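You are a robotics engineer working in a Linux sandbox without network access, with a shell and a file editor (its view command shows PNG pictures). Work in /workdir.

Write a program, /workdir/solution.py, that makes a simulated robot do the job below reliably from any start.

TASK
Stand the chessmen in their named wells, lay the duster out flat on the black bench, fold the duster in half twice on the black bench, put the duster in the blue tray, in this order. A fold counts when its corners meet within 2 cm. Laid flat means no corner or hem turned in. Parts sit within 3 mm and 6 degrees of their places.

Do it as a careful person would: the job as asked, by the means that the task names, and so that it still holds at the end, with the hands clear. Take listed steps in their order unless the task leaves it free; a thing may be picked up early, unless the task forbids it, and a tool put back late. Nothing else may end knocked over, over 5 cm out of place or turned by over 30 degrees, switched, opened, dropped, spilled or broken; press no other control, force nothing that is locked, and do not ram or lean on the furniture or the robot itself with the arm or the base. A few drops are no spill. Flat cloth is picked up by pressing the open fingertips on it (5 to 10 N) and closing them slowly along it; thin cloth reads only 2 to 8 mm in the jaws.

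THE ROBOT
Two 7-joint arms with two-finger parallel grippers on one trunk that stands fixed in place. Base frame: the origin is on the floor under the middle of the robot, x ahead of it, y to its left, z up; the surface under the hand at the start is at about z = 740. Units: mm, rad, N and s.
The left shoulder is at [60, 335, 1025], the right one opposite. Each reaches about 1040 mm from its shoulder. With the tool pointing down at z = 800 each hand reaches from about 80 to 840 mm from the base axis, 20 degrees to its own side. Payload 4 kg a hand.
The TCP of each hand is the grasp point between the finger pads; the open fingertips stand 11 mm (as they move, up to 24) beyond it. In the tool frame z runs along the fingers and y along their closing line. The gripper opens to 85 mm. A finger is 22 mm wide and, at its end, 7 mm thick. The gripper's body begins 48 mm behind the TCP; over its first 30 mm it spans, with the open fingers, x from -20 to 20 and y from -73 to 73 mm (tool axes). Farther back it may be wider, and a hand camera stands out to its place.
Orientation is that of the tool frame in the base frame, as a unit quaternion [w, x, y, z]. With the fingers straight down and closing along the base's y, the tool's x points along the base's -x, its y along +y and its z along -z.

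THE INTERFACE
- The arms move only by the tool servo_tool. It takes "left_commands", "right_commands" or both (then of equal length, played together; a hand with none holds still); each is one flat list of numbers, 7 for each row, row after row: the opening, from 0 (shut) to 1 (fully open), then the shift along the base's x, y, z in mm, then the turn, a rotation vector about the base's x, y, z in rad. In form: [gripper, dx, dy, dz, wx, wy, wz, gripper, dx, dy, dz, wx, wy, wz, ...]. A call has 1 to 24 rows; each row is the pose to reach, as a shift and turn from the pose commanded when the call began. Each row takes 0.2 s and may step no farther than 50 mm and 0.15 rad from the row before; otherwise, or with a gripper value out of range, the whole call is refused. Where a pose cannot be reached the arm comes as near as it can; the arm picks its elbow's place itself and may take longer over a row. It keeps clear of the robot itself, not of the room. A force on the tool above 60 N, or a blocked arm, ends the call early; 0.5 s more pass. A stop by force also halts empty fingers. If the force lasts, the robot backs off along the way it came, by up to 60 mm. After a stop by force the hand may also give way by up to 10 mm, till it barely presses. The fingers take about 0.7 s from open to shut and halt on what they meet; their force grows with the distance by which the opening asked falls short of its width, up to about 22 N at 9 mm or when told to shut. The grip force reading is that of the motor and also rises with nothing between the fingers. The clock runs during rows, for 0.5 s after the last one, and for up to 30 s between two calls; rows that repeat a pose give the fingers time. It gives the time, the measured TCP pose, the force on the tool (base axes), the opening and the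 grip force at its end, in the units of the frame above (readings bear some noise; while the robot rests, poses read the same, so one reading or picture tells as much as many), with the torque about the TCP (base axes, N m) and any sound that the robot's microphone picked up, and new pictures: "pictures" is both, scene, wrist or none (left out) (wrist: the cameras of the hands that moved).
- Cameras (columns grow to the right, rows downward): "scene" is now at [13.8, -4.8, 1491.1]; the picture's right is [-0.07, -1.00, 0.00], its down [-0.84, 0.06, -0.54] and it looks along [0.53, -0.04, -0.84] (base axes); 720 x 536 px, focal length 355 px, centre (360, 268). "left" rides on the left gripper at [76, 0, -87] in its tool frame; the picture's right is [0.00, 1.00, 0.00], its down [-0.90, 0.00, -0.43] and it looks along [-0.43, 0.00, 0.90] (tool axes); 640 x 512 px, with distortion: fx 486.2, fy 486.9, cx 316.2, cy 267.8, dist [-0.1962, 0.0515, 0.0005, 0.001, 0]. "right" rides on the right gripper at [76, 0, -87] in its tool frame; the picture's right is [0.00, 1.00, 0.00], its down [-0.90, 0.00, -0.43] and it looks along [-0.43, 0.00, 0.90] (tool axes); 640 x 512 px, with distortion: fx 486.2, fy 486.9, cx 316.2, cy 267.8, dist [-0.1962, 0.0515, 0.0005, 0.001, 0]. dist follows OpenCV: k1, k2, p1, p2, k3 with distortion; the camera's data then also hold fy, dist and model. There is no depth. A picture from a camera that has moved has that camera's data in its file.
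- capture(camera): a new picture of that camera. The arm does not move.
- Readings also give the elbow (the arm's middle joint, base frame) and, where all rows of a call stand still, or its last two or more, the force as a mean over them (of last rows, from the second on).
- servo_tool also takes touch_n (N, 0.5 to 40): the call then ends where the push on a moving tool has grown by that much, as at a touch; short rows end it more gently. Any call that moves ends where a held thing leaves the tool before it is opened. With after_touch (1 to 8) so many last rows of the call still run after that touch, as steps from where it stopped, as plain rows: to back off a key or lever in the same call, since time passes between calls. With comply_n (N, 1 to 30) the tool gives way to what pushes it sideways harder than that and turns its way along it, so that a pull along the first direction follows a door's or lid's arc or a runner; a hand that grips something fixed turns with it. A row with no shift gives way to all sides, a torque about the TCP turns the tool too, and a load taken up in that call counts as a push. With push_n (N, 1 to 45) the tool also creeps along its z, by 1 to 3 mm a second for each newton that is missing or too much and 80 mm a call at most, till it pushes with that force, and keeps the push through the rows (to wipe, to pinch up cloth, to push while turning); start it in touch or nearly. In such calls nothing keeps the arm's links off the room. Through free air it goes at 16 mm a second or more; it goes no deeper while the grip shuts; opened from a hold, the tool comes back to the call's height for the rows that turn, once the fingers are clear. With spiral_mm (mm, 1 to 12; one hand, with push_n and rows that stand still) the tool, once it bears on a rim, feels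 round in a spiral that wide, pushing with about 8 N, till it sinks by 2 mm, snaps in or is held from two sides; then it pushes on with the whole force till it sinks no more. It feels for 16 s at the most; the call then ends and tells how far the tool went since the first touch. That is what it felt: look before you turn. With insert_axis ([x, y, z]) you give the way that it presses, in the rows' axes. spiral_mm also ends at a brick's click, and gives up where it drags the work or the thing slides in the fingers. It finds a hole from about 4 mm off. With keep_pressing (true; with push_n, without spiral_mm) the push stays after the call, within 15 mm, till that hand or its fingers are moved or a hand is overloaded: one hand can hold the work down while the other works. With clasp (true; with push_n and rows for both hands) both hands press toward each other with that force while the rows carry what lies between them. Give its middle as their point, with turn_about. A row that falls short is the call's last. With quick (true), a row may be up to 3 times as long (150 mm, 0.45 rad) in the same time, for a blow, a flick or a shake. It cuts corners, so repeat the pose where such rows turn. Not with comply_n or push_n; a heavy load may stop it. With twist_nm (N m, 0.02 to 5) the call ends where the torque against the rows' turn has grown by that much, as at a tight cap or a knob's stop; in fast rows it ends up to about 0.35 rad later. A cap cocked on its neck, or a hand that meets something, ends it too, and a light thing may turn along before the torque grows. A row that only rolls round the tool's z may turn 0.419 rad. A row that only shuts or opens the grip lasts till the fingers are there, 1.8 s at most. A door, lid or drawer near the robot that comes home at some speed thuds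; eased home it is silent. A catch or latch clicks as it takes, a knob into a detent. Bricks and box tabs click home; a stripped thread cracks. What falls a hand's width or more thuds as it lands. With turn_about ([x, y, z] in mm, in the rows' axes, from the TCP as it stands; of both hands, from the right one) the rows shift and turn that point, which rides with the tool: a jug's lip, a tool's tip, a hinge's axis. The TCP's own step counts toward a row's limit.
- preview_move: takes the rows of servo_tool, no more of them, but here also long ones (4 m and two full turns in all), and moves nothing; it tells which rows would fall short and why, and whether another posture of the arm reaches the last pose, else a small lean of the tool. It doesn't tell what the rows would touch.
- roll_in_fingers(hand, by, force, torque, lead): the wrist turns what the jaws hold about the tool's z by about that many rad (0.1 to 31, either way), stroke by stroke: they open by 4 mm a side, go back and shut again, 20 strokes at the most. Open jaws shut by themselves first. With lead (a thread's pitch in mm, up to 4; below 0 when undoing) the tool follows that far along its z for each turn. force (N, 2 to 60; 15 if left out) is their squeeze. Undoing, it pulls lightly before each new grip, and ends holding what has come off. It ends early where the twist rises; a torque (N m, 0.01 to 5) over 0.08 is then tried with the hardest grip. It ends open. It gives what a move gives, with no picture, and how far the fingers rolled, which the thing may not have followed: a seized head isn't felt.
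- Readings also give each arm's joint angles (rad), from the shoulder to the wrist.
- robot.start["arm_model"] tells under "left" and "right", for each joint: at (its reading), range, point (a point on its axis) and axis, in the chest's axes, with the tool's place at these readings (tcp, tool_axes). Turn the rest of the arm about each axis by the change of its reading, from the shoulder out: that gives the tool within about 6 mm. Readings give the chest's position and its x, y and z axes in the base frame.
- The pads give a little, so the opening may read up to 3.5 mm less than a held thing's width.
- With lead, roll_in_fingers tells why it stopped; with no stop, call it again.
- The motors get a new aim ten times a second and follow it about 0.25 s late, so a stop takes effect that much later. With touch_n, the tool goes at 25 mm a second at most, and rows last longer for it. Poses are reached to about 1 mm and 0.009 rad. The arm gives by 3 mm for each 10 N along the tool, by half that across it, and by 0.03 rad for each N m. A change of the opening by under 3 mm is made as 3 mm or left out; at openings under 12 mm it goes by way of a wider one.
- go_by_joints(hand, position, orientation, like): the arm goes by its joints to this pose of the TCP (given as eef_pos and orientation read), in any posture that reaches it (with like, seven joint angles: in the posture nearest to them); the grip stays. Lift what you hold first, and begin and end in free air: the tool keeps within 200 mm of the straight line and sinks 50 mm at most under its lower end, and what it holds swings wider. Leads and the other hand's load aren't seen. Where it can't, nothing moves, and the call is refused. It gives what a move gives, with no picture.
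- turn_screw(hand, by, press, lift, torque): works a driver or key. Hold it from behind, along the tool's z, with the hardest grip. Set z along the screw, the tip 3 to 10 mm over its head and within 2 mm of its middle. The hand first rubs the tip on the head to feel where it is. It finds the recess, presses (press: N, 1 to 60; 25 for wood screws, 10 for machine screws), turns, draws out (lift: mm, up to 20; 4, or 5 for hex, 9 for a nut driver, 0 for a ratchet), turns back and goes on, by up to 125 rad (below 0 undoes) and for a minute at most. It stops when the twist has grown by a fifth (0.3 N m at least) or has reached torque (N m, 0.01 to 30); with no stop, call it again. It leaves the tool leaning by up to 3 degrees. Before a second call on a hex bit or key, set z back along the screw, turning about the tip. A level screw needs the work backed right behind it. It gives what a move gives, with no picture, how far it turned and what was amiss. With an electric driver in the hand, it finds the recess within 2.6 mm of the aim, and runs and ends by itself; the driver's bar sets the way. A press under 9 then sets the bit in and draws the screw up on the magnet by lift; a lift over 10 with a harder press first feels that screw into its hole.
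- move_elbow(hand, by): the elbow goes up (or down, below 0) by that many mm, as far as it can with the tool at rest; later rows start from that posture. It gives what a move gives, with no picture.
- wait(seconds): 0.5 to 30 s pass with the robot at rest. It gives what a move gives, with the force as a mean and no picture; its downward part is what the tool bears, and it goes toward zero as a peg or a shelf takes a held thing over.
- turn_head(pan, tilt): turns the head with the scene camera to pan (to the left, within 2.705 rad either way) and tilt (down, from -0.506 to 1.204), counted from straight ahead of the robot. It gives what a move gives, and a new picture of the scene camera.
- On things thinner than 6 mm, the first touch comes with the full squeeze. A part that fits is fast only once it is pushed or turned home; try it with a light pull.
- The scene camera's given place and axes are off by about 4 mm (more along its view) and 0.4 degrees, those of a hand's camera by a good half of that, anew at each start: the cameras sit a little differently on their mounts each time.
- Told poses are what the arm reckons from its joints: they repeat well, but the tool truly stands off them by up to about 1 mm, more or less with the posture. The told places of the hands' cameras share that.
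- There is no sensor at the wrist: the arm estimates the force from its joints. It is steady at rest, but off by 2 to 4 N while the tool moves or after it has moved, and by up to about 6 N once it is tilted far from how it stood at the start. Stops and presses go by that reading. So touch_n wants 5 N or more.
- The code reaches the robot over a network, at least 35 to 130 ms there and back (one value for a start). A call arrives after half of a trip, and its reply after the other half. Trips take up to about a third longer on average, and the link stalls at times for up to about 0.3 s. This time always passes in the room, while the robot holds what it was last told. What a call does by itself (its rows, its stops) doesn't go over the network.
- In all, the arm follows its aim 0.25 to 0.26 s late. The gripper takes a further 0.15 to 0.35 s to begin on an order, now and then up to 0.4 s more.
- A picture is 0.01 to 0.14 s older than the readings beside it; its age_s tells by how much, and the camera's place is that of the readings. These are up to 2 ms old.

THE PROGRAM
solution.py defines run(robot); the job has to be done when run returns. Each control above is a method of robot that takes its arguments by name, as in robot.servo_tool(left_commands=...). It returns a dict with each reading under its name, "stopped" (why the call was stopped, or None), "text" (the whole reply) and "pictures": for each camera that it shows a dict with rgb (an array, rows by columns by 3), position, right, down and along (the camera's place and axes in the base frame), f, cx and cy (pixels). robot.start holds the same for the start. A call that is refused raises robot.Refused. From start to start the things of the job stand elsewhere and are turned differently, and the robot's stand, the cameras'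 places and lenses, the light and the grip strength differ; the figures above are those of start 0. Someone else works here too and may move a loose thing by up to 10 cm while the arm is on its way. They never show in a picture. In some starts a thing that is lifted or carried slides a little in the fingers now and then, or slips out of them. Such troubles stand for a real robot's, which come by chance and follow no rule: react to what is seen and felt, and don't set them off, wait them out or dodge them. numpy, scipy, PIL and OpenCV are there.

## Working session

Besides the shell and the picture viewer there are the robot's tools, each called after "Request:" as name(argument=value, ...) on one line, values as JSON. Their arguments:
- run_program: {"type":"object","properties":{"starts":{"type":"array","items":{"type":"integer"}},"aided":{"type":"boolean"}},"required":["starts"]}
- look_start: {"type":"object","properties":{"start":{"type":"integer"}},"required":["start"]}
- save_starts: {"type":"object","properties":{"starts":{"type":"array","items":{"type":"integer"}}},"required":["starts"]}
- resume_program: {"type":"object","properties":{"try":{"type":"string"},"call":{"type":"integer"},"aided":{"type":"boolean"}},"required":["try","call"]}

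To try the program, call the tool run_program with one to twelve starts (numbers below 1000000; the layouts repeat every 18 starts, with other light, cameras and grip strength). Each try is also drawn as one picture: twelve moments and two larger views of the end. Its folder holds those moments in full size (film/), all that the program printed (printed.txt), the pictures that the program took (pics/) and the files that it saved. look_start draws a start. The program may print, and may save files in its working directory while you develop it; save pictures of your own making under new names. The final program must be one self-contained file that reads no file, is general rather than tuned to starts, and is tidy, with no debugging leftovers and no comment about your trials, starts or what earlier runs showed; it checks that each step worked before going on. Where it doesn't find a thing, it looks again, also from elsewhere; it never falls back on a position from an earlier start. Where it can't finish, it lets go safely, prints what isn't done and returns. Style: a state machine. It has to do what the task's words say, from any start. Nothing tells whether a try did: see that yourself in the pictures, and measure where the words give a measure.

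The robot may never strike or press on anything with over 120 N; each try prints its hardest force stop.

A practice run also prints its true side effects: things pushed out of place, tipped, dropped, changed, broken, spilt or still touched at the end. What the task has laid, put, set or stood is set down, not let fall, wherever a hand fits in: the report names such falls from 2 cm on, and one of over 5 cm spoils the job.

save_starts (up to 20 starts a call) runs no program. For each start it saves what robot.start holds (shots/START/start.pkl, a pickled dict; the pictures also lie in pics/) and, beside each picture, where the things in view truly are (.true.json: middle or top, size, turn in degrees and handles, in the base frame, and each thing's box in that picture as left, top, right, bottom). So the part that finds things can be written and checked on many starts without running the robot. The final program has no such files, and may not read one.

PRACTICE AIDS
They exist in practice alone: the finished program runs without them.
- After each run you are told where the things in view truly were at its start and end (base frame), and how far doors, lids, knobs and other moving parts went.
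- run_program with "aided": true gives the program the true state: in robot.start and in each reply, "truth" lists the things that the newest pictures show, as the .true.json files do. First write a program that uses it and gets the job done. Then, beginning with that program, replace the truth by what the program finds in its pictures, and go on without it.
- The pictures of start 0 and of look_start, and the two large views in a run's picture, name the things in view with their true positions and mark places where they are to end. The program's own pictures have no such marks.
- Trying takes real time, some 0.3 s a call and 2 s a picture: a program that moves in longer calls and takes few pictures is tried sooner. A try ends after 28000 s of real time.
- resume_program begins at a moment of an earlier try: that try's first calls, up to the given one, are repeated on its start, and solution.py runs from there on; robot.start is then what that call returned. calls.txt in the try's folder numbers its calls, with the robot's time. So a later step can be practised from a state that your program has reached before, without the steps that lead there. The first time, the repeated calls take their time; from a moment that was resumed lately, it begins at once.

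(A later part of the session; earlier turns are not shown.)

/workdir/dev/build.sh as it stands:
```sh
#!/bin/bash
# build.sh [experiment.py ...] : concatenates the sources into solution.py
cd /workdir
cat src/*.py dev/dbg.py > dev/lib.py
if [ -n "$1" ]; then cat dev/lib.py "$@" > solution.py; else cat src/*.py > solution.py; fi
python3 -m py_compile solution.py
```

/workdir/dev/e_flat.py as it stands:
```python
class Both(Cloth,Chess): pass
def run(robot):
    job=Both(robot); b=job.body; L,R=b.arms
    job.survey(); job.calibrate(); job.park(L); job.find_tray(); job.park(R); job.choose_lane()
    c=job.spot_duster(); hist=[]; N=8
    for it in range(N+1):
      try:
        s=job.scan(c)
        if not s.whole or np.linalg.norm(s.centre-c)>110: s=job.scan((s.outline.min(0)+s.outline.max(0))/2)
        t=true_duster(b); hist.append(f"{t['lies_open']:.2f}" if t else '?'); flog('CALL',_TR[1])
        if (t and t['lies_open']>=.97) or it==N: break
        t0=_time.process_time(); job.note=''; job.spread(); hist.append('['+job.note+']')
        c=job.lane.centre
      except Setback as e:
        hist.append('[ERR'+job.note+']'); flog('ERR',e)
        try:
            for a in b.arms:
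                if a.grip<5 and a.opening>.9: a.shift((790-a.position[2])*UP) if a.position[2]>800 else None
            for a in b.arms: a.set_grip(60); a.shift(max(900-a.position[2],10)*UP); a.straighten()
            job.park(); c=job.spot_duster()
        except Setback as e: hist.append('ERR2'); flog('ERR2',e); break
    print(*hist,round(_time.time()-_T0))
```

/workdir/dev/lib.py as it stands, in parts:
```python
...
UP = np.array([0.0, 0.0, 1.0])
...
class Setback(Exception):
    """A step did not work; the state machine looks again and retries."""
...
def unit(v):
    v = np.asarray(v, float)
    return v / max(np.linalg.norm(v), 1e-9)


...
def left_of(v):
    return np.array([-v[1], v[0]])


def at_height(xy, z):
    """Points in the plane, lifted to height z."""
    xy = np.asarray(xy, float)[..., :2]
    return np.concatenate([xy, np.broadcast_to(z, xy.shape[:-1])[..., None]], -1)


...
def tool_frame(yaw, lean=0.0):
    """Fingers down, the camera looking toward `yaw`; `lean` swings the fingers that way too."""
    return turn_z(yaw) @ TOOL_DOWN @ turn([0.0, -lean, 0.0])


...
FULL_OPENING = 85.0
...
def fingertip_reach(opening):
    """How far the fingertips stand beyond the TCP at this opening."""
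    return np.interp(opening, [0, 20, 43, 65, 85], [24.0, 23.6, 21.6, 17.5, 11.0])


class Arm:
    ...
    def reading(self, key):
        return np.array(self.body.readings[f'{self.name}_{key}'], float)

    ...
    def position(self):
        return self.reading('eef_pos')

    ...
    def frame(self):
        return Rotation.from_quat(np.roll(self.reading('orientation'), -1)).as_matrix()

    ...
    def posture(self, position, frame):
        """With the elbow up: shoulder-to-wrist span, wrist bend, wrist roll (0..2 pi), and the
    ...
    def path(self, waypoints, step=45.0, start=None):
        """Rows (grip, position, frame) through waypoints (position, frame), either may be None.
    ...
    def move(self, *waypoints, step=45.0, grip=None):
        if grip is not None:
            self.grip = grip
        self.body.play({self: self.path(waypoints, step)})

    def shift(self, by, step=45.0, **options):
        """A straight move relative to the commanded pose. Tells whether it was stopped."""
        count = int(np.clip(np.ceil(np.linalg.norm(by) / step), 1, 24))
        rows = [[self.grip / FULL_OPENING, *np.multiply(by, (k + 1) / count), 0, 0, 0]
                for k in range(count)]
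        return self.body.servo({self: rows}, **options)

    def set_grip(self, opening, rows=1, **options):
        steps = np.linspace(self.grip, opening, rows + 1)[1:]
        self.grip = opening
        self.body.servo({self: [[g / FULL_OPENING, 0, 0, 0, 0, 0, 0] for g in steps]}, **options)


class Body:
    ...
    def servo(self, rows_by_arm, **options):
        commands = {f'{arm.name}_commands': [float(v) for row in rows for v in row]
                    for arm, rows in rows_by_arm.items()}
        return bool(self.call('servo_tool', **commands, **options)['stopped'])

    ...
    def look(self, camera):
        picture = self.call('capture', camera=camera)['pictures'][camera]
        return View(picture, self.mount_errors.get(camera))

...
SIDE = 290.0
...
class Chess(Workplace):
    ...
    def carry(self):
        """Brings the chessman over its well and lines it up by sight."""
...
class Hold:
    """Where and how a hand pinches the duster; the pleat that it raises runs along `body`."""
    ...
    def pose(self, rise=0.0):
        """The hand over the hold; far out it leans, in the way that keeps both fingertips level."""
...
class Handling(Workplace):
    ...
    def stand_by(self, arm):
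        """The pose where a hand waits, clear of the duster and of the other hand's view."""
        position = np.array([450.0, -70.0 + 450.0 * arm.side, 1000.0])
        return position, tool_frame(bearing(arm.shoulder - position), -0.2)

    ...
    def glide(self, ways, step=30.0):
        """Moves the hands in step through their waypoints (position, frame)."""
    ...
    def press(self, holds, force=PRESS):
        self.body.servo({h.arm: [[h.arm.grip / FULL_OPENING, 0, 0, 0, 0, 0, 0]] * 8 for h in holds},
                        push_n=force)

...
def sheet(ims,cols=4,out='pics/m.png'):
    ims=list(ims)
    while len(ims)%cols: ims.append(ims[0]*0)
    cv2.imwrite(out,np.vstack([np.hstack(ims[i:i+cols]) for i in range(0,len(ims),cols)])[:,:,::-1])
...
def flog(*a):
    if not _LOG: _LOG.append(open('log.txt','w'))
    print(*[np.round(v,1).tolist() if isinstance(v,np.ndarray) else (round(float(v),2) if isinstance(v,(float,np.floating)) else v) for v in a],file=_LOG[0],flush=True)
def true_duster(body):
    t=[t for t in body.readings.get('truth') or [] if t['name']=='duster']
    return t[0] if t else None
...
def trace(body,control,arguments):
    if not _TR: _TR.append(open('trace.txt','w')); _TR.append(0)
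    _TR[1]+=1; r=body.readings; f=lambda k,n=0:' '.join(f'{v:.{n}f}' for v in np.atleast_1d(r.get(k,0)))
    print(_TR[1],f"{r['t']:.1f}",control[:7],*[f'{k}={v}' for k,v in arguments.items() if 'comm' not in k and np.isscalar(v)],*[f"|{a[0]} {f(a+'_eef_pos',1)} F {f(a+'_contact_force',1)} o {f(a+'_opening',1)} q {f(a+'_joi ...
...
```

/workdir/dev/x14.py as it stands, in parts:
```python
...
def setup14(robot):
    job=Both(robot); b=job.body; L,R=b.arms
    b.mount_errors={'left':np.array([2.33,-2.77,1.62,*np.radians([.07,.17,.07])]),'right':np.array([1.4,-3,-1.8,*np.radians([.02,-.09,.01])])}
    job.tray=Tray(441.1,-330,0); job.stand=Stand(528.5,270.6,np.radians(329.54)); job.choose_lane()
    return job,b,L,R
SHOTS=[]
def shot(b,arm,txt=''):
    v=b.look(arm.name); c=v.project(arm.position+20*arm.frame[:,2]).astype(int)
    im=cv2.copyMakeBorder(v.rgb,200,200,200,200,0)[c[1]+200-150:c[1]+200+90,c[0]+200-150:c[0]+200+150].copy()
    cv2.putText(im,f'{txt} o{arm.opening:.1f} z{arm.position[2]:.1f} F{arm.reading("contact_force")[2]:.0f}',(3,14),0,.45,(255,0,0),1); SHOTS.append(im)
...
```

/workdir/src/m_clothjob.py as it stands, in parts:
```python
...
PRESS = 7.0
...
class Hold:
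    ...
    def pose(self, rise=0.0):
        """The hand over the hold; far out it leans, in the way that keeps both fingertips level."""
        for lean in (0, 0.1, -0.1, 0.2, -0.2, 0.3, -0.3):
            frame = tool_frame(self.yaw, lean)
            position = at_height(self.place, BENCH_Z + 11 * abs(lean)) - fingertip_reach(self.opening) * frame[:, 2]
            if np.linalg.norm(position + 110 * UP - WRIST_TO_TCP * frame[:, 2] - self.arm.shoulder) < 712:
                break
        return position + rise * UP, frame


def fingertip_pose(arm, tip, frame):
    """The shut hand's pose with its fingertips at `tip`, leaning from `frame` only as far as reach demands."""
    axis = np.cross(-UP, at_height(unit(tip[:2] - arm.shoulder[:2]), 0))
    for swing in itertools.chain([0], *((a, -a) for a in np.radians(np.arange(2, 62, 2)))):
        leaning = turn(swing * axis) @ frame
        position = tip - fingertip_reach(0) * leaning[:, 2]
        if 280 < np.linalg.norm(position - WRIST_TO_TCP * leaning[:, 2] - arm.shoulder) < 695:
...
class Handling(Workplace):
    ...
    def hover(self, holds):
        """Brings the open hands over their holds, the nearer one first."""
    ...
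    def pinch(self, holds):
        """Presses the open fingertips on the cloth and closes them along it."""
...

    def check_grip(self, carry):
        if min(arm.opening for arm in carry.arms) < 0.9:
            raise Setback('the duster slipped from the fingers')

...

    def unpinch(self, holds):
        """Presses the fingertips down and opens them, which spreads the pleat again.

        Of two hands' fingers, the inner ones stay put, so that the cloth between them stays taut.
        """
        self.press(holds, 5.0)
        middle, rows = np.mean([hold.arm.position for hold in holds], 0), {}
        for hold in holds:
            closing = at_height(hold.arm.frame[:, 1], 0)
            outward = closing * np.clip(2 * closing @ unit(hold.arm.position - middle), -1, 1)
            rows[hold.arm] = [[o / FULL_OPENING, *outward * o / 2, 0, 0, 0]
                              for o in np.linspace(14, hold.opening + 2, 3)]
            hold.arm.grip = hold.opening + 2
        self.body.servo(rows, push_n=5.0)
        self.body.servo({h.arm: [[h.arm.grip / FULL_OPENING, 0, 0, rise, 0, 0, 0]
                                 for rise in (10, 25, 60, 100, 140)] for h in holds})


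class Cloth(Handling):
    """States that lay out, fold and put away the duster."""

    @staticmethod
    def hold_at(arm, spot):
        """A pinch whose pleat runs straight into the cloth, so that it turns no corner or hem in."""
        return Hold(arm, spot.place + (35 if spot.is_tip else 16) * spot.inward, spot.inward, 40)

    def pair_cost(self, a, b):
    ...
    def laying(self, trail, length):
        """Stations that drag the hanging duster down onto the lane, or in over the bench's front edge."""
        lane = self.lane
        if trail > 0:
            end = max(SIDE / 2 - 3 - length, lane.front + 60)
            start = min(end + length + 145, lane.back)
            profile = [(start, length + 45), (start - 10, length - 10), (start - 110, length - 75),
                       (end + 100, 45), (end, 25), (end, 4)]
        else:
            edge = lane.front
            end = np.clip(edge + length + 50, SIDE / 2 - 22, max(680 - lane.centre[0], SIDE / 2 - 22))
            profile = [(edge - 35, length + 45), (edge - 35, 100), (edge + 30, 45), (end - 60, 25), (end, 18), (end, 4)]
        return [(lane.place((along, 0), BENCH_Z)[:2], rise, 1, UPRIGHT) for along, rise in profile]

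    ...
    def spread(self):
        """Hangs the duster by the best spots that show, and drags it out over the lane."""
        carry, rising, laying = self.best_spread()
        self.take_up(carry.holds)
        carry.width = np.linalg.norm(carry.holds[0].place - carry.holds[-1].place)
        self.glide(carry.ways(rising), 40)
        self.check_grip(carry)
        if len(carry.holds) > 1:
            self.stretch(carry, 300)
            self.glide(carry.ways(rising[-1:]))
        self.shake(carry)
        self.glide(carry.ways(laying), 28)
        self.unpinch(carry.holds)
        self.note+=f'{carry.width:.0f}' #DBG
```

```bash
cd /workdir && grep -n "def pinch" -A28 dev/src_v1/m_clothjob.py | head -60; cat > dev/t_pinch.py <<'EOF'
import re,glob,sys,numpy as np
rows=[]
for f in sorted(glob.glob(sys.argv[1]+'*/trace.txt')):
    L=open(f).read().splitlines(); P=[]
    for l in L:
        m=re.findall(r'\|(\w) (\S+) (\S+) (\S+) F (\S+) (\S+) (\S+) o (\S+)',l)
        P.append((l.split('|')[0],{a[0]:np.array(a[1:],float) for a in m}))
    for i in range(2,len(P)-3):
        if 'push_n=7' in P[i][0] and 'push_n=7' in P[i+1][0]:
            for a in 'lr':
                pre,pr,cl,up=[P[i+k][1][a] for k in(-1,0,1,2)]
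                if pr[2]<775 and pr[6]>30 and cl[6]<25:
                    rows.append((f[5:-10],a,pre[6],pre[5],pr[2],pr[5],cl[2],cl[5],cl[6],up[6]))
for r in sorted(rows,key=lambda r:r[-1])[:60:1]: print(*r)
A=np.array([r[2:] for r in rows]); ok=A[:,-1]>=1.6
print(len(A),'ok',ok.mean()); print(A[ok].mean(0).round(1),A[ok].std(0).round(1)); print(A[~ok].mean(0).round(1),A[~ok].std(0).round(1))
EOF
python3 dev/t_pinch.py runs/031
```

```text
144:    def pinch(self, holds):
145-        """Presses the open fingertips on the cloth and closes them along it; gives the holds that failed."""
146-        for hold in holds:
147-            hold.arm.grip = hold.opening
148-        self.glide({h.arm: [h.pose(30)] for h in holds})
149-        self.glide({h.arm: [h.pose(5)] for h in holds}, 9)
150-        self.press(holds)
151-        rows = {}
152-        for hold in holds:
153-            openings = [*np.linspace(hold.opening, 14, 4)[1:], 0]
154-            rows[hold.arm] = [[o / FULL_OPENING, *hold.anchor * (hold.opening - o) / 2, 0, 0, 0, 0]
155-                              for o in openings]
156-            hold.arm.grip = 0.0
157-        self.body.servo(rows, push_n=PRESS)
158-        self.body.servo({h.arm: [[0, 0, 0, rise, 0, 0, 0] for rise in (6, 14, 22, 30)] for h in holds})
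159-        for h in holds: flog('  pinched',h.arm.name,h.place,h.arm.opening) #DBG
160-        return [hold for hold in holds if hold.arm.opening < 1.2]
161-
162-    def take_up(self, holds):
163-        """Pinches at all the holds, deeper in the cloth where it fails. Tells whether all took."""
164-        self.hover(holds)
165-        missing = holds
166-        for _ in range(3):
167-            missing = self.pinch(missing)
168-            if not missing:
169-                return True
170-            for hold in missing:
171-                hold.place, hold.opening = hold.place + 7 * hold.body, hold.opening + 7
172-                hold.arm.set_grip(hold.opening)
031_start0 l 40.0 1.5 763.5 7.1 764.8 6.5 0.0 0.0
031_start0 r 39.2 0.9 763.8 6.9 765.5 6.9 1.2 0.0
031_start0 l 40.0 2.0 763.3 7.5 765.0 7.1 0.0 0.0
031_start10 r 38.8 1.2 764.3 7.5 765.6 7.1 0.0 0.0
031_start10 r 46.7 0.9 763.1 7.2 765.9 6.6 2.5 0.0
031_start10 l 40.5 0.2 763.9 7.6 765.4 7.0 0.0 0.0
031_start10 l 47.7 0.4 762.8 6.7 765.7 7.0 1.5 0.0
031_start14 l 42.1 0.1 763.9 7.3 765.5 9.6 0.0 0.0
031_start14 l 39.6 0.4 764.2 6.1 765.8 5.9 0.0 0.0
031_start14 r 40.5 0.5 764.6 7.1 766.4 6.1 0.0 0.0
031_start14 r 47.6 0.3 763.7 7.1 766.3 7.5 0.0 0.0
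031_start15 l 40.0 1.1 763.1 6.5 764.4 6.3 0.0 0.0
031_start15 r 40.0 2.3 763.6 6.2 765.2 6.3 0.0 0.0
031_start15 r 40.5 2.1 763.8 7.0 765.4 7.7 0.0 0.0
031_start15 r 40.5 1.7 763.7 7.4 765.2 7.5 0.0 0.0
031_start2 r 39.6 -0.6 763.0 6.7 764.6 7.0 0.0 0.0
031_start2 r 47.2 0.2 761.7 7.0 764.4 7.2 0.0 0.0
031_start2 l 40.4 1.9 763.6 6.9 765.2 7.0 0.0 0.0
031_start2 r 47.5 -0.5 762.3 6.2 765.2 6.6 0.0 0.0
031_start2 l 40.0 0.2 763.7 7.0 765.2 6.4 0.0 0.0
031_start2 r 41.5 -0.9 763.2 6.4 764.6 7.3 0.0 0.0
031_start4 r 39.4 -0.3 763.9 6.6 765.5 6.7 0.0 0.0
031_start4 l 42.2 1.3 763.8 6.7 765.4 5.9 0.0 0.0
031_start4 l 47.6 -0.2 762.7 7.5 765.4 6.8 0.0 0.0
031_start6 l 40.3 0.7 763.6 7.6 765.1 6.3 0.0 0.0
031_start6 l 40.3 -0.1 763.2 6.5 765.2 7.2 1.7 0.0
031_start6 l 39.7 -1.1 763.4 7.3 765.1 8.2 1.7 0.0
031_start6 l 39.7 0.3 763.3 6.7 764.8 8.0 0.0 0.0
031_start6 l 40.0 0.6 763.3 7.2 764.8 6.5 0.0 0.0
031_start6 l 40.0 0.5 763.4 8.1 764.9 7.1 0.0 0.0
031_start6 l 54.5 0.0 760.9 7.1 765.5 7.0 4.9 0.0
031_start9 r 40.3 0.9 763.3 6.6 765.0 6.5 1.1 0.0
031_start10 l 47.7 0.5 762.9 6.7 765.4 5.7 1.1 0.4
031_start15 l 41.6 2.4 763.2 7.1 764.8 6.6 1.3 0.4
031_start10 r 39.5 -0.1 764.3 6.2 766.4 7.4 1.1 0.8
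031_start10 r 40.5 0.0 764.0 7.1 765.6 6.7 0.8 0.8
031_start15 l 39.2 0.0 764.6 7.1 766.1 7.4 0.8 0.8
031_start15 l 47.6 1.9 762.0 8.1 764.9 8.2 0.8 0.8
031_start2 r 41.5 -0.5 763.3 6.1 765.0 6.8 1.2 0.8
031_start6 l 47.3 1.4 762.1 7.4 765.0 7.6 1.2 0.9
031_start10 l 40.1 0.0 764.4 6.7 766.1 6.7 1.1 1.1
031_start10 l 40.5 1.6 763.8 6.9 765.5 6.5 1.1 1.1
031_start0 r 40.4 0.3 763.7 6.4 765.3 7.1 1.2 1.2
031_start0 l 39.2 1.6 763.7 8.1 765.3 6.7 1.2 1.2
031_start0 l 40.0 1.8 765.3 6.0 766.8 6.7 1.2 1.2
031_start14 l 40.5 1.1 764.1 6.0 765.9 6.4 1.6 1.2
031_start2 l 40.4 2.0 763.5 7.0 765.3 6.6 1.2 1.2
031_start2 l 40.4 -0.1 763.3 8.0 765.3 5.8 1.2 1.2
031_start2 l 46.8 0.7 762.6 6.7 765.1 7.8 1.6 1.2
031_start2 l 40.0 1.3 763.6 6.8 765.0 7.8 1.6 1.2
031_start2 l 40.4 2.9 763.5 7.9 765.2 6.8 1.2 1.2
031_start2 l 40.0 0.2 763.6 7.2 765.3 7.3 1.2 1.2
031_start2 r 47.2 0.0 762.2 6.9 765.1 6.3 1.6 1.2
031_start6 l 47.6 0.6 762.4 6.5 765.2 7.0 1.2 1.2
031_start15 l 40.0 2.1 763.3 6.9 764.7 6.9 1.3 1.3
031_start4 l 41.5 1.2 764.0 6.6 765.6 7.1 1.4 1.4
031_start9 l 40.3 -0.7 763.4 6.3 765.0 6.5 1.5 1.5
031_start9 l 40.3 -0.8 763.3 7.2 765.0 7.0 4.8 1.5
031_start9 l 38.9 -0.1 764.8 7.8 766.3 7.0 1.5 1.5
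031_start9 r 40.3 0.8 763.8 7.3 765.5 7.0 3.0 1.5
172 ok 0.6395348837209303
[4.330e+01 7.000e-01 7.634e+02 7.000e+00 7.659e+02 7.000e+00 3.300e+00
 2.300e+00] [4.7 1.3 1.2 0.7 1.1 0.7 1.8 1.2]
[4.200e+01 6.000e-01 7.634e+02 7.000e+00 7.653e+02 6.900e+00 9.000e-01
 5.000e-01] [3.4 1.  0.8 0.5 0.5 0.6 1.  0.6]
```

```bash
cd /workdir && sed -i 's/job.stand=Stand(528.5,270.6,np.radians(329.54)); job.choose_lane()/job.stand=Stand(528.5,270.6,np.radians(329.54)); job.front=220; job.choose_lane()/' dev/x14.py && cat > dev/e.py <<'EOF'
def trial2(job,arm,xy,body,opening,force,step,film):
    b=job.body; h=Hold(arm,xy,body,opening); arm.grip=opening
    h.yaw=min((h.yaw,h.yaw+np.pi),key=lambda y:abs(arm.posture(at_height(xy,770),tool_frame(y))[2]-np.pi))
    arm.move(h.pose(60)); job.glide({arm:[h.pose(6)]},14); f0=arm.reading('contact_force')[2]; T0=arm.reading('wrist_torque'); job.press([h],force)
    tilt=arm.frame[2,1]*opening; z=arm.position[2]; tq=(arm.reading('wrist_torque')-T0)@arm.frame[:,0]
    if film: shot(b,arm,'press')
    ops=[*np.linspace(opening,14,int(opening/step))[1:],0]
    parts=[ops[:len(ops)//3],ops[len(ops)//3:-1],ops[-1:]] if film else [ops]
    for p in parts:
        b.servo({arm:[[o/85,0,0,0,0,0,0] for o in p]},push_n=force); arm.grip=p[-1]
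        if film: shot(b,arm,f'{p[-1]:.0f}')
    oc=arm.opening
    arm.shift(16*UP,step=7); o=arm.opening
    arm.shift(-13*UP,step=7); job.press([h],5)
    if o>.5:
        b.servo({arm:[[o_/85,*(-body*o_/4),0,0,0,0] for o_ in np.linspace(14,opening+2,4)]},push_n=5)
    arm.grip=opening+2
    arm.shift(30*UP,step=15)
    if film: shot(b,arm,'after')
    flog(arm.name[0],xy,'o',opening,'F',force,'step',step,'f0',f0,'tilt',tilt,'tq',tq,'z',z-fingertip_reach(opening),'->',oc,o)
def run(robot):
    job,b,L,R=setup14(robot); rng=np.random.default_rng(1)
    for n in range(24):
        for a in b.arms: a.move(job.stand_by(a))
        b.look('scene'); C=np.array(true_duster(b)['own_corners'],float); c=C[:,:2].mean(0); flog(true_duster(b)['lies_open'],C)
        k=n%4; arm=L if C[k,1]>c[1] else R
        body=unit(c-C[k,:2]); opening=[40,52,40,64,40][n%5]
        try: trial2(job,arm,C[k,:2]+(18+opening*.42)*body,body,opening,7 if n<12 else 10,9,n<8)
        except Setback as e: flog('ERR',e)
    sheet(SHOTS,5,'film.png')
EOF
dev/build.sh dev/x14.py dev/e.py
```

```text
(no output)
```

Request:
resume_program(try="024_start14", call=145, aided=true)

```text
start 14: the program ran to its end; ended at 904 s after 340 calls; force stops 0; side effects: none; picture: runs/032_start14/film.png
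truly, at the start (base frame, mm): cream show stand middle [528.0, 270.0, 752.0], turned -31.0 degrees; red bishop middle [300.0, 388.0, 771.0], turned 55.0 degrees; red queen middle [305.0, 319.0, 779.0], turned -173.0 degrees; red king middle [559.0, 412.0, 786.0], turned -13.0 degrees; red bishop middle [287.0, 447.0, 771.0], turned 32.0 degrees; red rook middle [441.0, 477.0, 766.0], turned -168.0 degrees; red knight middle [285.0, 503.0, 769.0], turned 13.0 degrees; red knight middle [344.0, 243.0, 769.0], turned -154.0 degrees; red rook middle [248.0, 255.0, 766.0], turned 75.0 degrees; duster middle [458.0, 90.0, 760.0], its own corners [[526.0, 83.0, 742.0], [517.0, -7.0, 741.0], [399.0, 114.0, 742.0], [497.0, 204.0, 741.0]], 27% lying open; black bench top [610.0, 30.0, 740.0], turned -90.0 degrees; tray top [440.0, -330.0, 744.0], turned -90.0 degrees; blue tray middle [440.0, -330.0, 751.0], turned -90.0 degrees; leaflet middle [811.0, 221.0, 873.0], turned -94.0 degrees
truly, at the end (base frame, mm): cream show stand middle [528.0, 270.0, 752.0], turned -31.0 degrees; red bishop middle [300.0, 388.0, 771.0], turned 55.0 degrees; red queen middle [305.0, 319.0, 779.0], turned -173.0 degrees; red king middle [559.0, 412.0, 786.0], turned -13.0 degrees; red bishop middle [287.0, 447.0, 771.0], turned 32.0 degrees; red rook middle [441.0, 477.0, 766.0], turned -168.0 degrees; red knight middle [285.0, 503.0, 769.0], turned 13.0 degrees; red knight middle [344.0, 243.0, 769.0], turned -154.0 degrees; red rook middle [248.0, 255.0, 766.0], turned 75.0 degrees; duster middle [533.0, -78.0, 744.0], its own corners [[406.0, -226.0, 741.0], [390.0, 21.0, 741.0], [675.0, 64.0, 747.0], [651.0, -197.0, 759.0]], 87% lying open; black bench top [610.0, 30.0, 740.0],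 turned -90.0 degrees; tray top [440.0, -336.0, 744.0], turned -90.0 degrees; blue tray middle [440.0, -336.0, 751.0], turned -90.0 degrees; leaflet middle [811.0, 221.0, 873.0], turned -94.0 degrees
```

```bash
cd /workdir && grep -v '^0\.' runs/032_start14/log.txt | cut -c1-150; grep '^0\.' runs/032_start14/log.txt | cut -c1-5 | tr '\n' ' '; ls runs/032_start14
```

```text
lane [466.0, -40.0, 0.0] 0.0 -246.0 330.0 0.26
r [396.5, -176.3] o 40 F 7 step 9 f0 -1.4 tilt 0.1 tq 0.02 z 742.14 -> 0.0 0.0
l [412.8, 17.7] o 52 F 7 step 9 f0 0.1 tilt -0.14 tq 0.05 z 742.28 -> 2.3 2.3
l [622.5, 61.3] o 40 F 7 step 9 f0 0.2 tilt 0.27 tq 0.34 z 742.34 -> 2.1 2.1
r [601.6, -142.0] o 64 F 7 step 9 f0 -0.2 tilt -0.05 tq -0.06 z 741.71 -> 2.3 2.1
r [413.4, -180.3] o 40 F 7 step 9 f0 1.9 tilt 0.0 tq -0.28 z 742.14 -> 2.1 2.1
l [406.7, 12.9] o 40 F 7 step 9 f0 1.2 tilt -0.25 tq -0.05 z 742.44 -> 0.0 0.0
l [625.6, 53.1] o 52 F 7 step 9 f0 0.7 tilt 0.22 tq 0.17 z 742.28 -> 2.1 2.1
r [620.4, -149.5] o 40 F 7 step 9 f0 0.8 tilt -0.21 tq -0.23 z 742.44 -> 2.1 1.6
r [420.3, -176.9] o 64 F 7 step 9 f0 0.6 tilt -0.01 tq -0.05 z 741.71 -> 2.1 2.1
l [411.4, 0.8] o 40 F 7 step 9 f0 0.4 tilt -0.1 tq -0.2 z 742.04 -> 4.4 0.0
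l [635.1, 56.7] o 40 F 7 step 9 f0 -0.5 tilt 0.13 tq 0.14 z 742.34 -> 2.1 2.1
r [603.5, -145.2] o 52 F 7 step 9 f0 1.5 tilt -0.1 tq 0.03 z 742.18 -> 1.6 1.6
r [411.3, -184.1] o 40 F 10 step 9 f0 0.3 tilt -0.09 tq -0.21 z 742.04 -> 2.1 2.1
l [425.4, 0.2] o 64 F 10 step 9 f0 -0.5 tilt 0.08 tq -0.09 z 741.31 -> 2.1 2.1
l [638.2, 45.6] o 40 F 10 step 9 f0 -1.1 tilt 0.1 tq 0.19 z 742.04 -> 2.1 2.1
r [612.1, -166.7] o 40 F 10 step 9 f0 -0.1 tilt -0.06 tq -0.18 z 742.54 -> 0.0 0.0
r [414.6, -178.3] o 52 F 10 step 9 f0 1.0 tilt -0.06 tq -0.02 z 741.78 -> 2.1 2.1
l [417.7, 5.7] o 40 F 10 step 9 f0 -0.7 tilt -0.1 tq 0.26 z 742.14 -> 1.6 1.2
l [634.3, 37.3] o 64 F 10 step 9 f0 0.5 tilt 0.26 tq 0.31 z 741.81 -> 2.1 2.1
r [617.0, -161.8] o 40 F 10 step 9 f0 1.6 tilt -0.13 tq -0.04 z 742.34 -> 3.7 1.6
r [412.1, -186.9] o 40 F 10 step 9 f0 -1.8 tilt 0.18 tq -0.03 z 742.14 -> 2.3 2.1
l [425.4, 3.2] o 52 F 10 step 9 f0 0.5 tilt -0.07 tq 0.14 z 741.98 -> 3.9 1.6
l [628.7, 52.2] o 40 F 10 step 9 f0 1.1 tilt 0.17 tq 0.04 z 742.24 -> 2.1 2.1
r [607.2, -152.5] o 64 F 10 step 9 f0 0.7 tilt -0.18 tq 0.02 z 741.91 -> 2.1 2.1
0.91  0.89  0.87  0.9 [ 0.85  0.87  0.88  0.89  0.91  0.87  0.89  0.89  0.88  0.89  0.89  0.9 [ 0.87  0.88  0.9 [ 0.91  0.88  0.91  0.88  0.92  calls.txt
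film
film.png
log.txt
pics
printed.txt
solution.py
trace.txt
```

```bash
cd /workdir && ls runs/032_start14/pics | head -80 | tr '\n' ' '; python3 -c "
import cv2; print(cv2.imread('runs/032_start14/film.png').shape)"; cat dev/crops.py dev/mont.py
```

```text
179_right.json 179_right.png 182_scene.json 182_scene.png 186_right.json 186_right.png 188_right.json 188_right.png 190_right.json 190_right.png 192_right.json 192_right.png 198_right.json 198_right.png 201_scene.json 201_scene.png 205_left.json 205_left.png 207_left.json 207_left.png 209_left.json 209_left.png 211_left.json 211_left.png 218_left.json 218_left.png 221_scene.json 221_scene.png 225_left.json 225_left.png 227_left.json 227_left.png 229_left.json 229_left.png 231_left.json 231_left.png 238_left.json 238_left.png 241_scene.json 241_scene.png 245_right.json 245_right.png 247_right.json 247_right.png 249_right.json 249_right.png 251_right.json 251_right.png 258_right.json 258_right.png 261_scene.json 261_scene.png 265_right.json 265_right.png 267_right.json 267_right.png 269_right.json 269_right.png 271_right.json 271_right.png 277_right.json 277_right.png 281_scene.json 281_scene.png 285_left.json 285_left.png 287_left.json 287_left.png 289_left.json 289_left.png 291_left.json 291_left.png 296_left.json 296_left.png 300_scene.json 300_scene.png 304_left.json 304_left.png 306_left.json 306_left.png (1000, 1280, 3)
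import sys; sys.path.insert(0,'/workdir/dev')
from lib import *
sheet([crop(f,out=int(sys.argv[2])) for f in sys.argv[3:]],int(sys.argv[1]))
import sys,cv2,numpy as np,glob,os
def mont(files,out,cols=3,scale=1.):
    ims=[]
    for f in files:
        im=cv2.imread(f) if isinstance(f,str) else f
        im=cv2.resize(im,None,fx=scale,fy=scale,interpolation=cv2.INTER_AREA if scale<1 else cv2.INTER_CUBIC)
        if isinstance(f,str): cv2.putText(im,os.path.basename(f)[:-4],(4,16),0,.55,(0,255,0),1)
        ims.append(im)
    h=max(i.shape[0] for i in ims); w=max(i.shape[1] for i in ims)
    cols=min(cols,len(ims)); rows=-(-len(ims)//cols); M=np.zeros((rows*h,cols*w,3),np.uint8)
    for k,i in enumerate(ims): M[k//cols*h:k//cols*h+i.shape[0],k%cols*w:k%cols*w+i.shape[1]]=i
    cv2.imwrite(out,M)
if __name__=='__main__':
    mont(sys.argv[3:],'/workdir/pics/m.png',int(sys.argv[1]),float(sys.argv[2]))
```

```bash
cd /workdir && cat > dev/wr.py <<'EOF'
import sys; sys.path.insert(0,'/workdir/dev')
from lib import *
import glob
# wr.py run cols first last : crops round the fingertips of wrist pictures
run,cols,a,b=sys.argv[1],int(sys.argv[2]),int(sys.argv[3]),int(sys.argv[4]); ims=[]
for f in sorted(glob.glob(run+'/pics/*.png')):
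    n=f.split('/')[-1]
    if 'scene' in n or not a<=int(n.split('_')[0])<=b: continue
    im=cv2.imread(f)[:,:,::-1][215:455,166:466].copy(); cv2.putText(im,n[:5],(3,14),0,.5,(255,0,0),1); ims.append(im)
sheet(ims,cols)
EOF
python3 dev/wr.py runs/032_start14 5 186 306; python3 -c "
import cv2; im=cv2.imread('/workdir/pics/m.png'); print(im.shape); cv2.imwrite('/workdir/pics/m.png',im[[*range(0,720),*range(1200,1440)]])"
```

```text
(1680, 1500, 3)
```

View /workdir/pics/m.png

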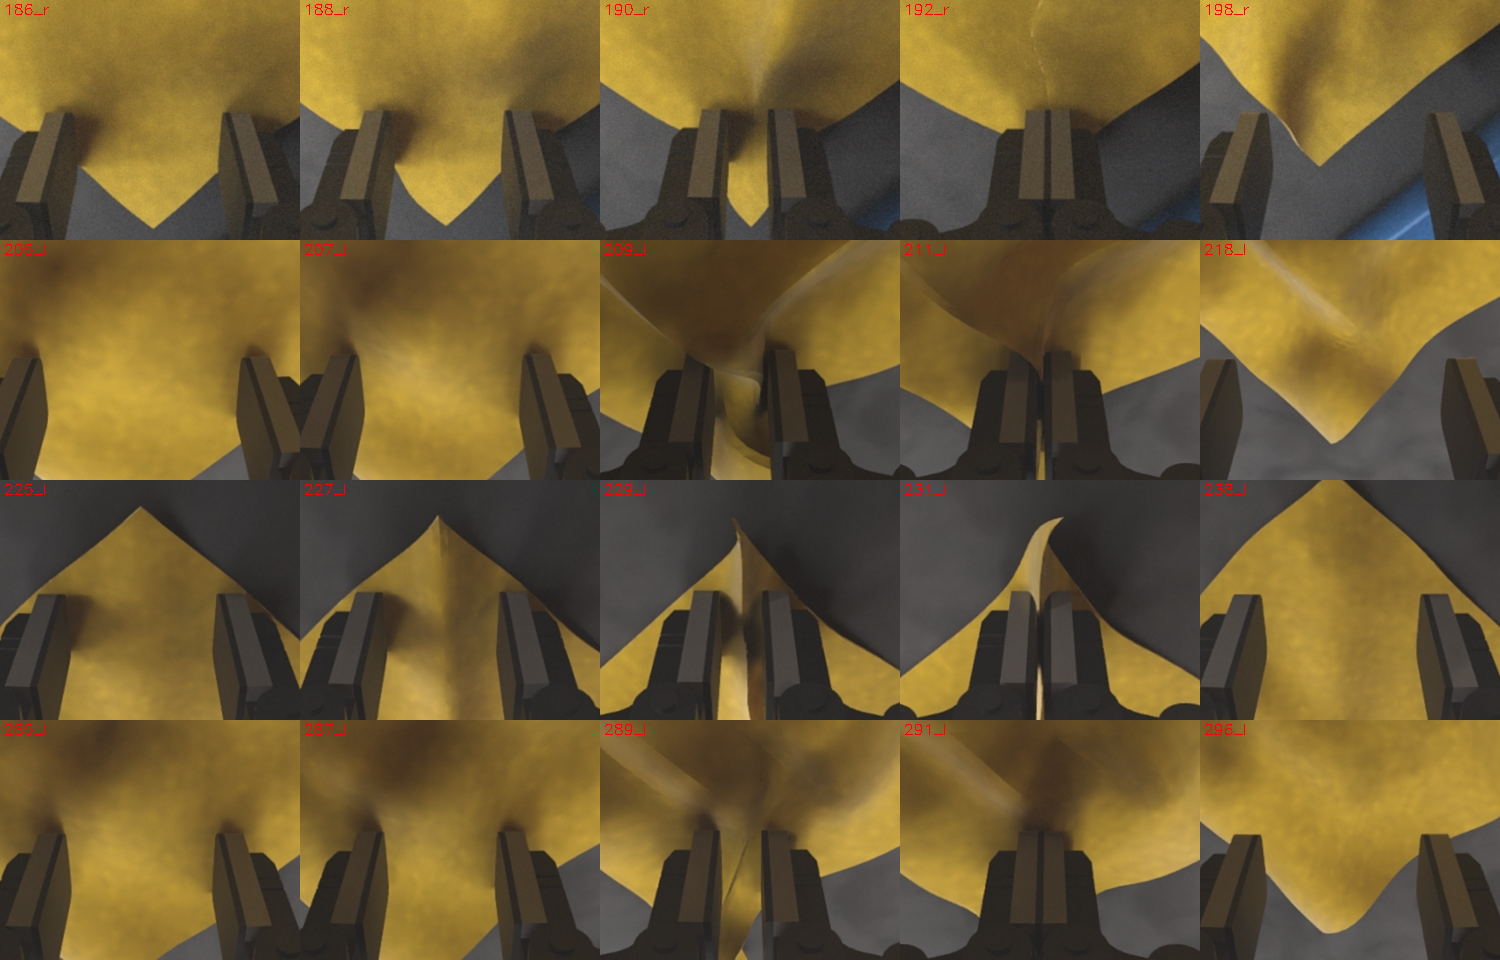

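```bash
cd /workdir && python3 - <<'EOF'
import re
p='src/m_clothjob.py'; s=open(p).read()
old=s[s.index("    def pinch(self, holds):"):s.index("    def check_grip(self, carry):")]
new='''    def pinch(self, holds, middle):
        """Presses the open fingertips on the cloth and closes them along it.

        Meanwhile each hand gives way toward `middle`, so that two do not pull at each other.
        """
        for hold in holds:
            hold.arm.grip = hold.opening
        self.glide({h.arm: [h.pose(35)] for h in holds})
        self.glide({h.arm: [h.pose(6)] for h in holds}, 10)
        self.press(holds)
        count, rows = int(max(hold.opening for hold in holds) / 9), {}
        for hold in holds:
            openings, way = [*np.linspace(hold.opening, 14, count)[1:], 0], hold.giving_way(middle)
            rows[hold.arm] = [[o / FULL_OPENING, *way * (1 - o / hold.opening), 0, 0, 0, 0] for o in openings]
            hold.arm.grip = 0.0
        self.body.servo(rows, push_n=PRESS)
        self.body.servo({h.arm: [[0, 0, 0, rise, 0, 0, 0] for rise in (6, 14, 22, 30)] for h in holds})
        for h in holds: flog('  pinched',h.arm.name,h.place,h.opening,h.arm.opening) #DBG

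    def take_up(self, holds):
        """Pinches at all the holds, deeper in the cloth where it fails."""
        self.hover(holds)
        missing, middle = holds, np.mean([hold.place for hold in holds], 0)
        for _ in range(3):
            self.pinch(missing, middle)
            missing = [hold for hold in holds if hold.arm.opening < 1.4]
            if not missing:
                for hold in holds:
                    hold.place = hold.place + hold.giving_way(middle)
                return
            for hold in missing:
                hold.place, hold.opening = hold.place + 6 * hold.body, hold.opening + 7
                hold.arm.set_grip(hold.opening)
        raise Setback('the duster could not be pinched')

'''
s=s.replace(old,new)
s=s.replace('''        return position + rise * UP, frame

''','''        return position + rise * UP, frame

    def giving_way(self, middle):
        """The shift during the pinch that keeps the inner finger as far from `middle` as it was."""
        toward = unit(middle - self.place)
        room = max(np.linalg.norm(middle - self.place) - 62, 0)
        return toward * min(abs(toward @ left_of(self.body)) * self.opening / 2, room)

''',1)
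old=s[s.index("    def unpinch(self, holds):"):s.index("class Cloth(Handling):")]
new='''    def unpinch(self, holds, forward):
        """Presses the fingertips down and opens them, which spreads the pleat again.

        The hands move on meanwhile, `forward` and apart, so that the cloth stays taut.
        """
        self.press(holds, 5.0)
        middle, rows = np.mean([hold.arm.position[:2] for hold in holds], 0), {}
        for hold in holds:
            ways = np.array([forward, unit(hold.arm.position[:2] - middle)])
            shares = np.abs(ways @ hold.arm.frame[:2, 1])
            hold.arm.grip = hold.opening
            steps = [(o, shares * o / 2) for o in np.linspace(14, hold.opening, 4)]
            steps += [(hold.opening, shares * hold.opening / 2 + further) for further in ((5, 3), (10, 6))]
            rows[hold.arm] = [[o / FULL_OPENING, *gone @ ways, 0, 0, 0, 0] for o, gone in steps]
        self.body.servo(rows, push_n=5.0)
        self.body.servo({h.arm: [[h.arm.grip / FULL_OPENING, 0, 0, rise, 0, 0, 0]
                                 for rise in (10, 25, 60, 100, 140)] for h in holds})


'''
s=s.replace(old,new)
s=s.replace("return Hold(arm, spot.place + (35 if spot.is_tip else 16) * spot.inward, spot.inward, 40)",
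"inset, opening = (40, 56) if spot.is_tip else (16, 46)\n        return Hold(arm, spot.place + inset * spot.inward, spot.inward, opening)")
s=s.replace("self.unpinch(carry.holds)","self.unpinch(carry.holds, unit(laying[-1][0] - laying[0][0]))")
s=s.replace("end = max(SIDE / 2 - 3 - length, lane.front + 60)","end = max(SIDE / 2 + 18 - length, lane.front + 85)")
s=s.replace("end = np.clip(edge + length + 50, SIDE / 2 - 22, max(680 - lane.centre[0], SIDE / 2 - 22))","end = np.clip(edge + length + 25, SIDE / 2 - 48, max(660 - lane.centre[0], SIDE / 2 - 48))")
open(p,'w').write(s)
EOF
cat dev/seq.py; sed -i 's/N=8/N=6/' dev/e_flat.py; dev/build.sh dev/e_flat.py
```

```text
# seq.py scale rows(0 colour,1 relief,2 both) run[:from-to] ... : one row per run, only scans that were acted on
import sys,glob,cv2,numpy as np,re
sc=float(sys.argv[1]); mode=int(sys.argv[2]); rows=[]
for a in sys.argv[3:]:
    run,_,rng=a.partition(':'); L=open(f'runs/{run}/log.txt').read().split('\n'); ids=[]; notes=[]; last=None
    for l in L:
        m=re.match(r'scan (\d+) area .* true (\S+)',l)
        if m: last=(int(m[1]),m[2])
        if l.startswith('CALL'): ids.append(last); notes.append('#'+l.split()[1])
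        if l.startswith(' spread'): notes[-1]+=' '+l.split()[3]
        if l.startswith(' fix'): notes[-1]+=' '+l.split()[1]
        if l.startswith('ERR') and notes: notes[-1]+=' ERR'
    lo,hi=map(int,rng.split('-')) if rng else (0,99); ims=[]
    for k,((i,t),n) in enumerate(zip(ids,notes)):
        if lo<=k<=hi:
            im=cv2.imread(f'runs/{run}/scan{i:02d}.png'); h=im.shape[0]//2; parts=[im[:h][30:-30,30:-30],im[h:][30:-30,30:-30]]
            im=np.vstack(parts) if mode==2 else parts[mode].copy(); im=cv2.resize(im,None,fx=sc,fy=sc,interpolation=cv2.INTER_AREA)
            cv2.putText(im,f'{run[9:]}/{i} {t} {n}',(2,12),0,.42,(255,255,255),1); ims.append(im)
    rows.append(ims)
n=max(map(len,rows)); out=np.vstack([np.hstack(r+[r[0]*0]*(n-len(r))) for r in rows if r]); cv2.imwrite('pics/m.png',out); print(out.shape)
```

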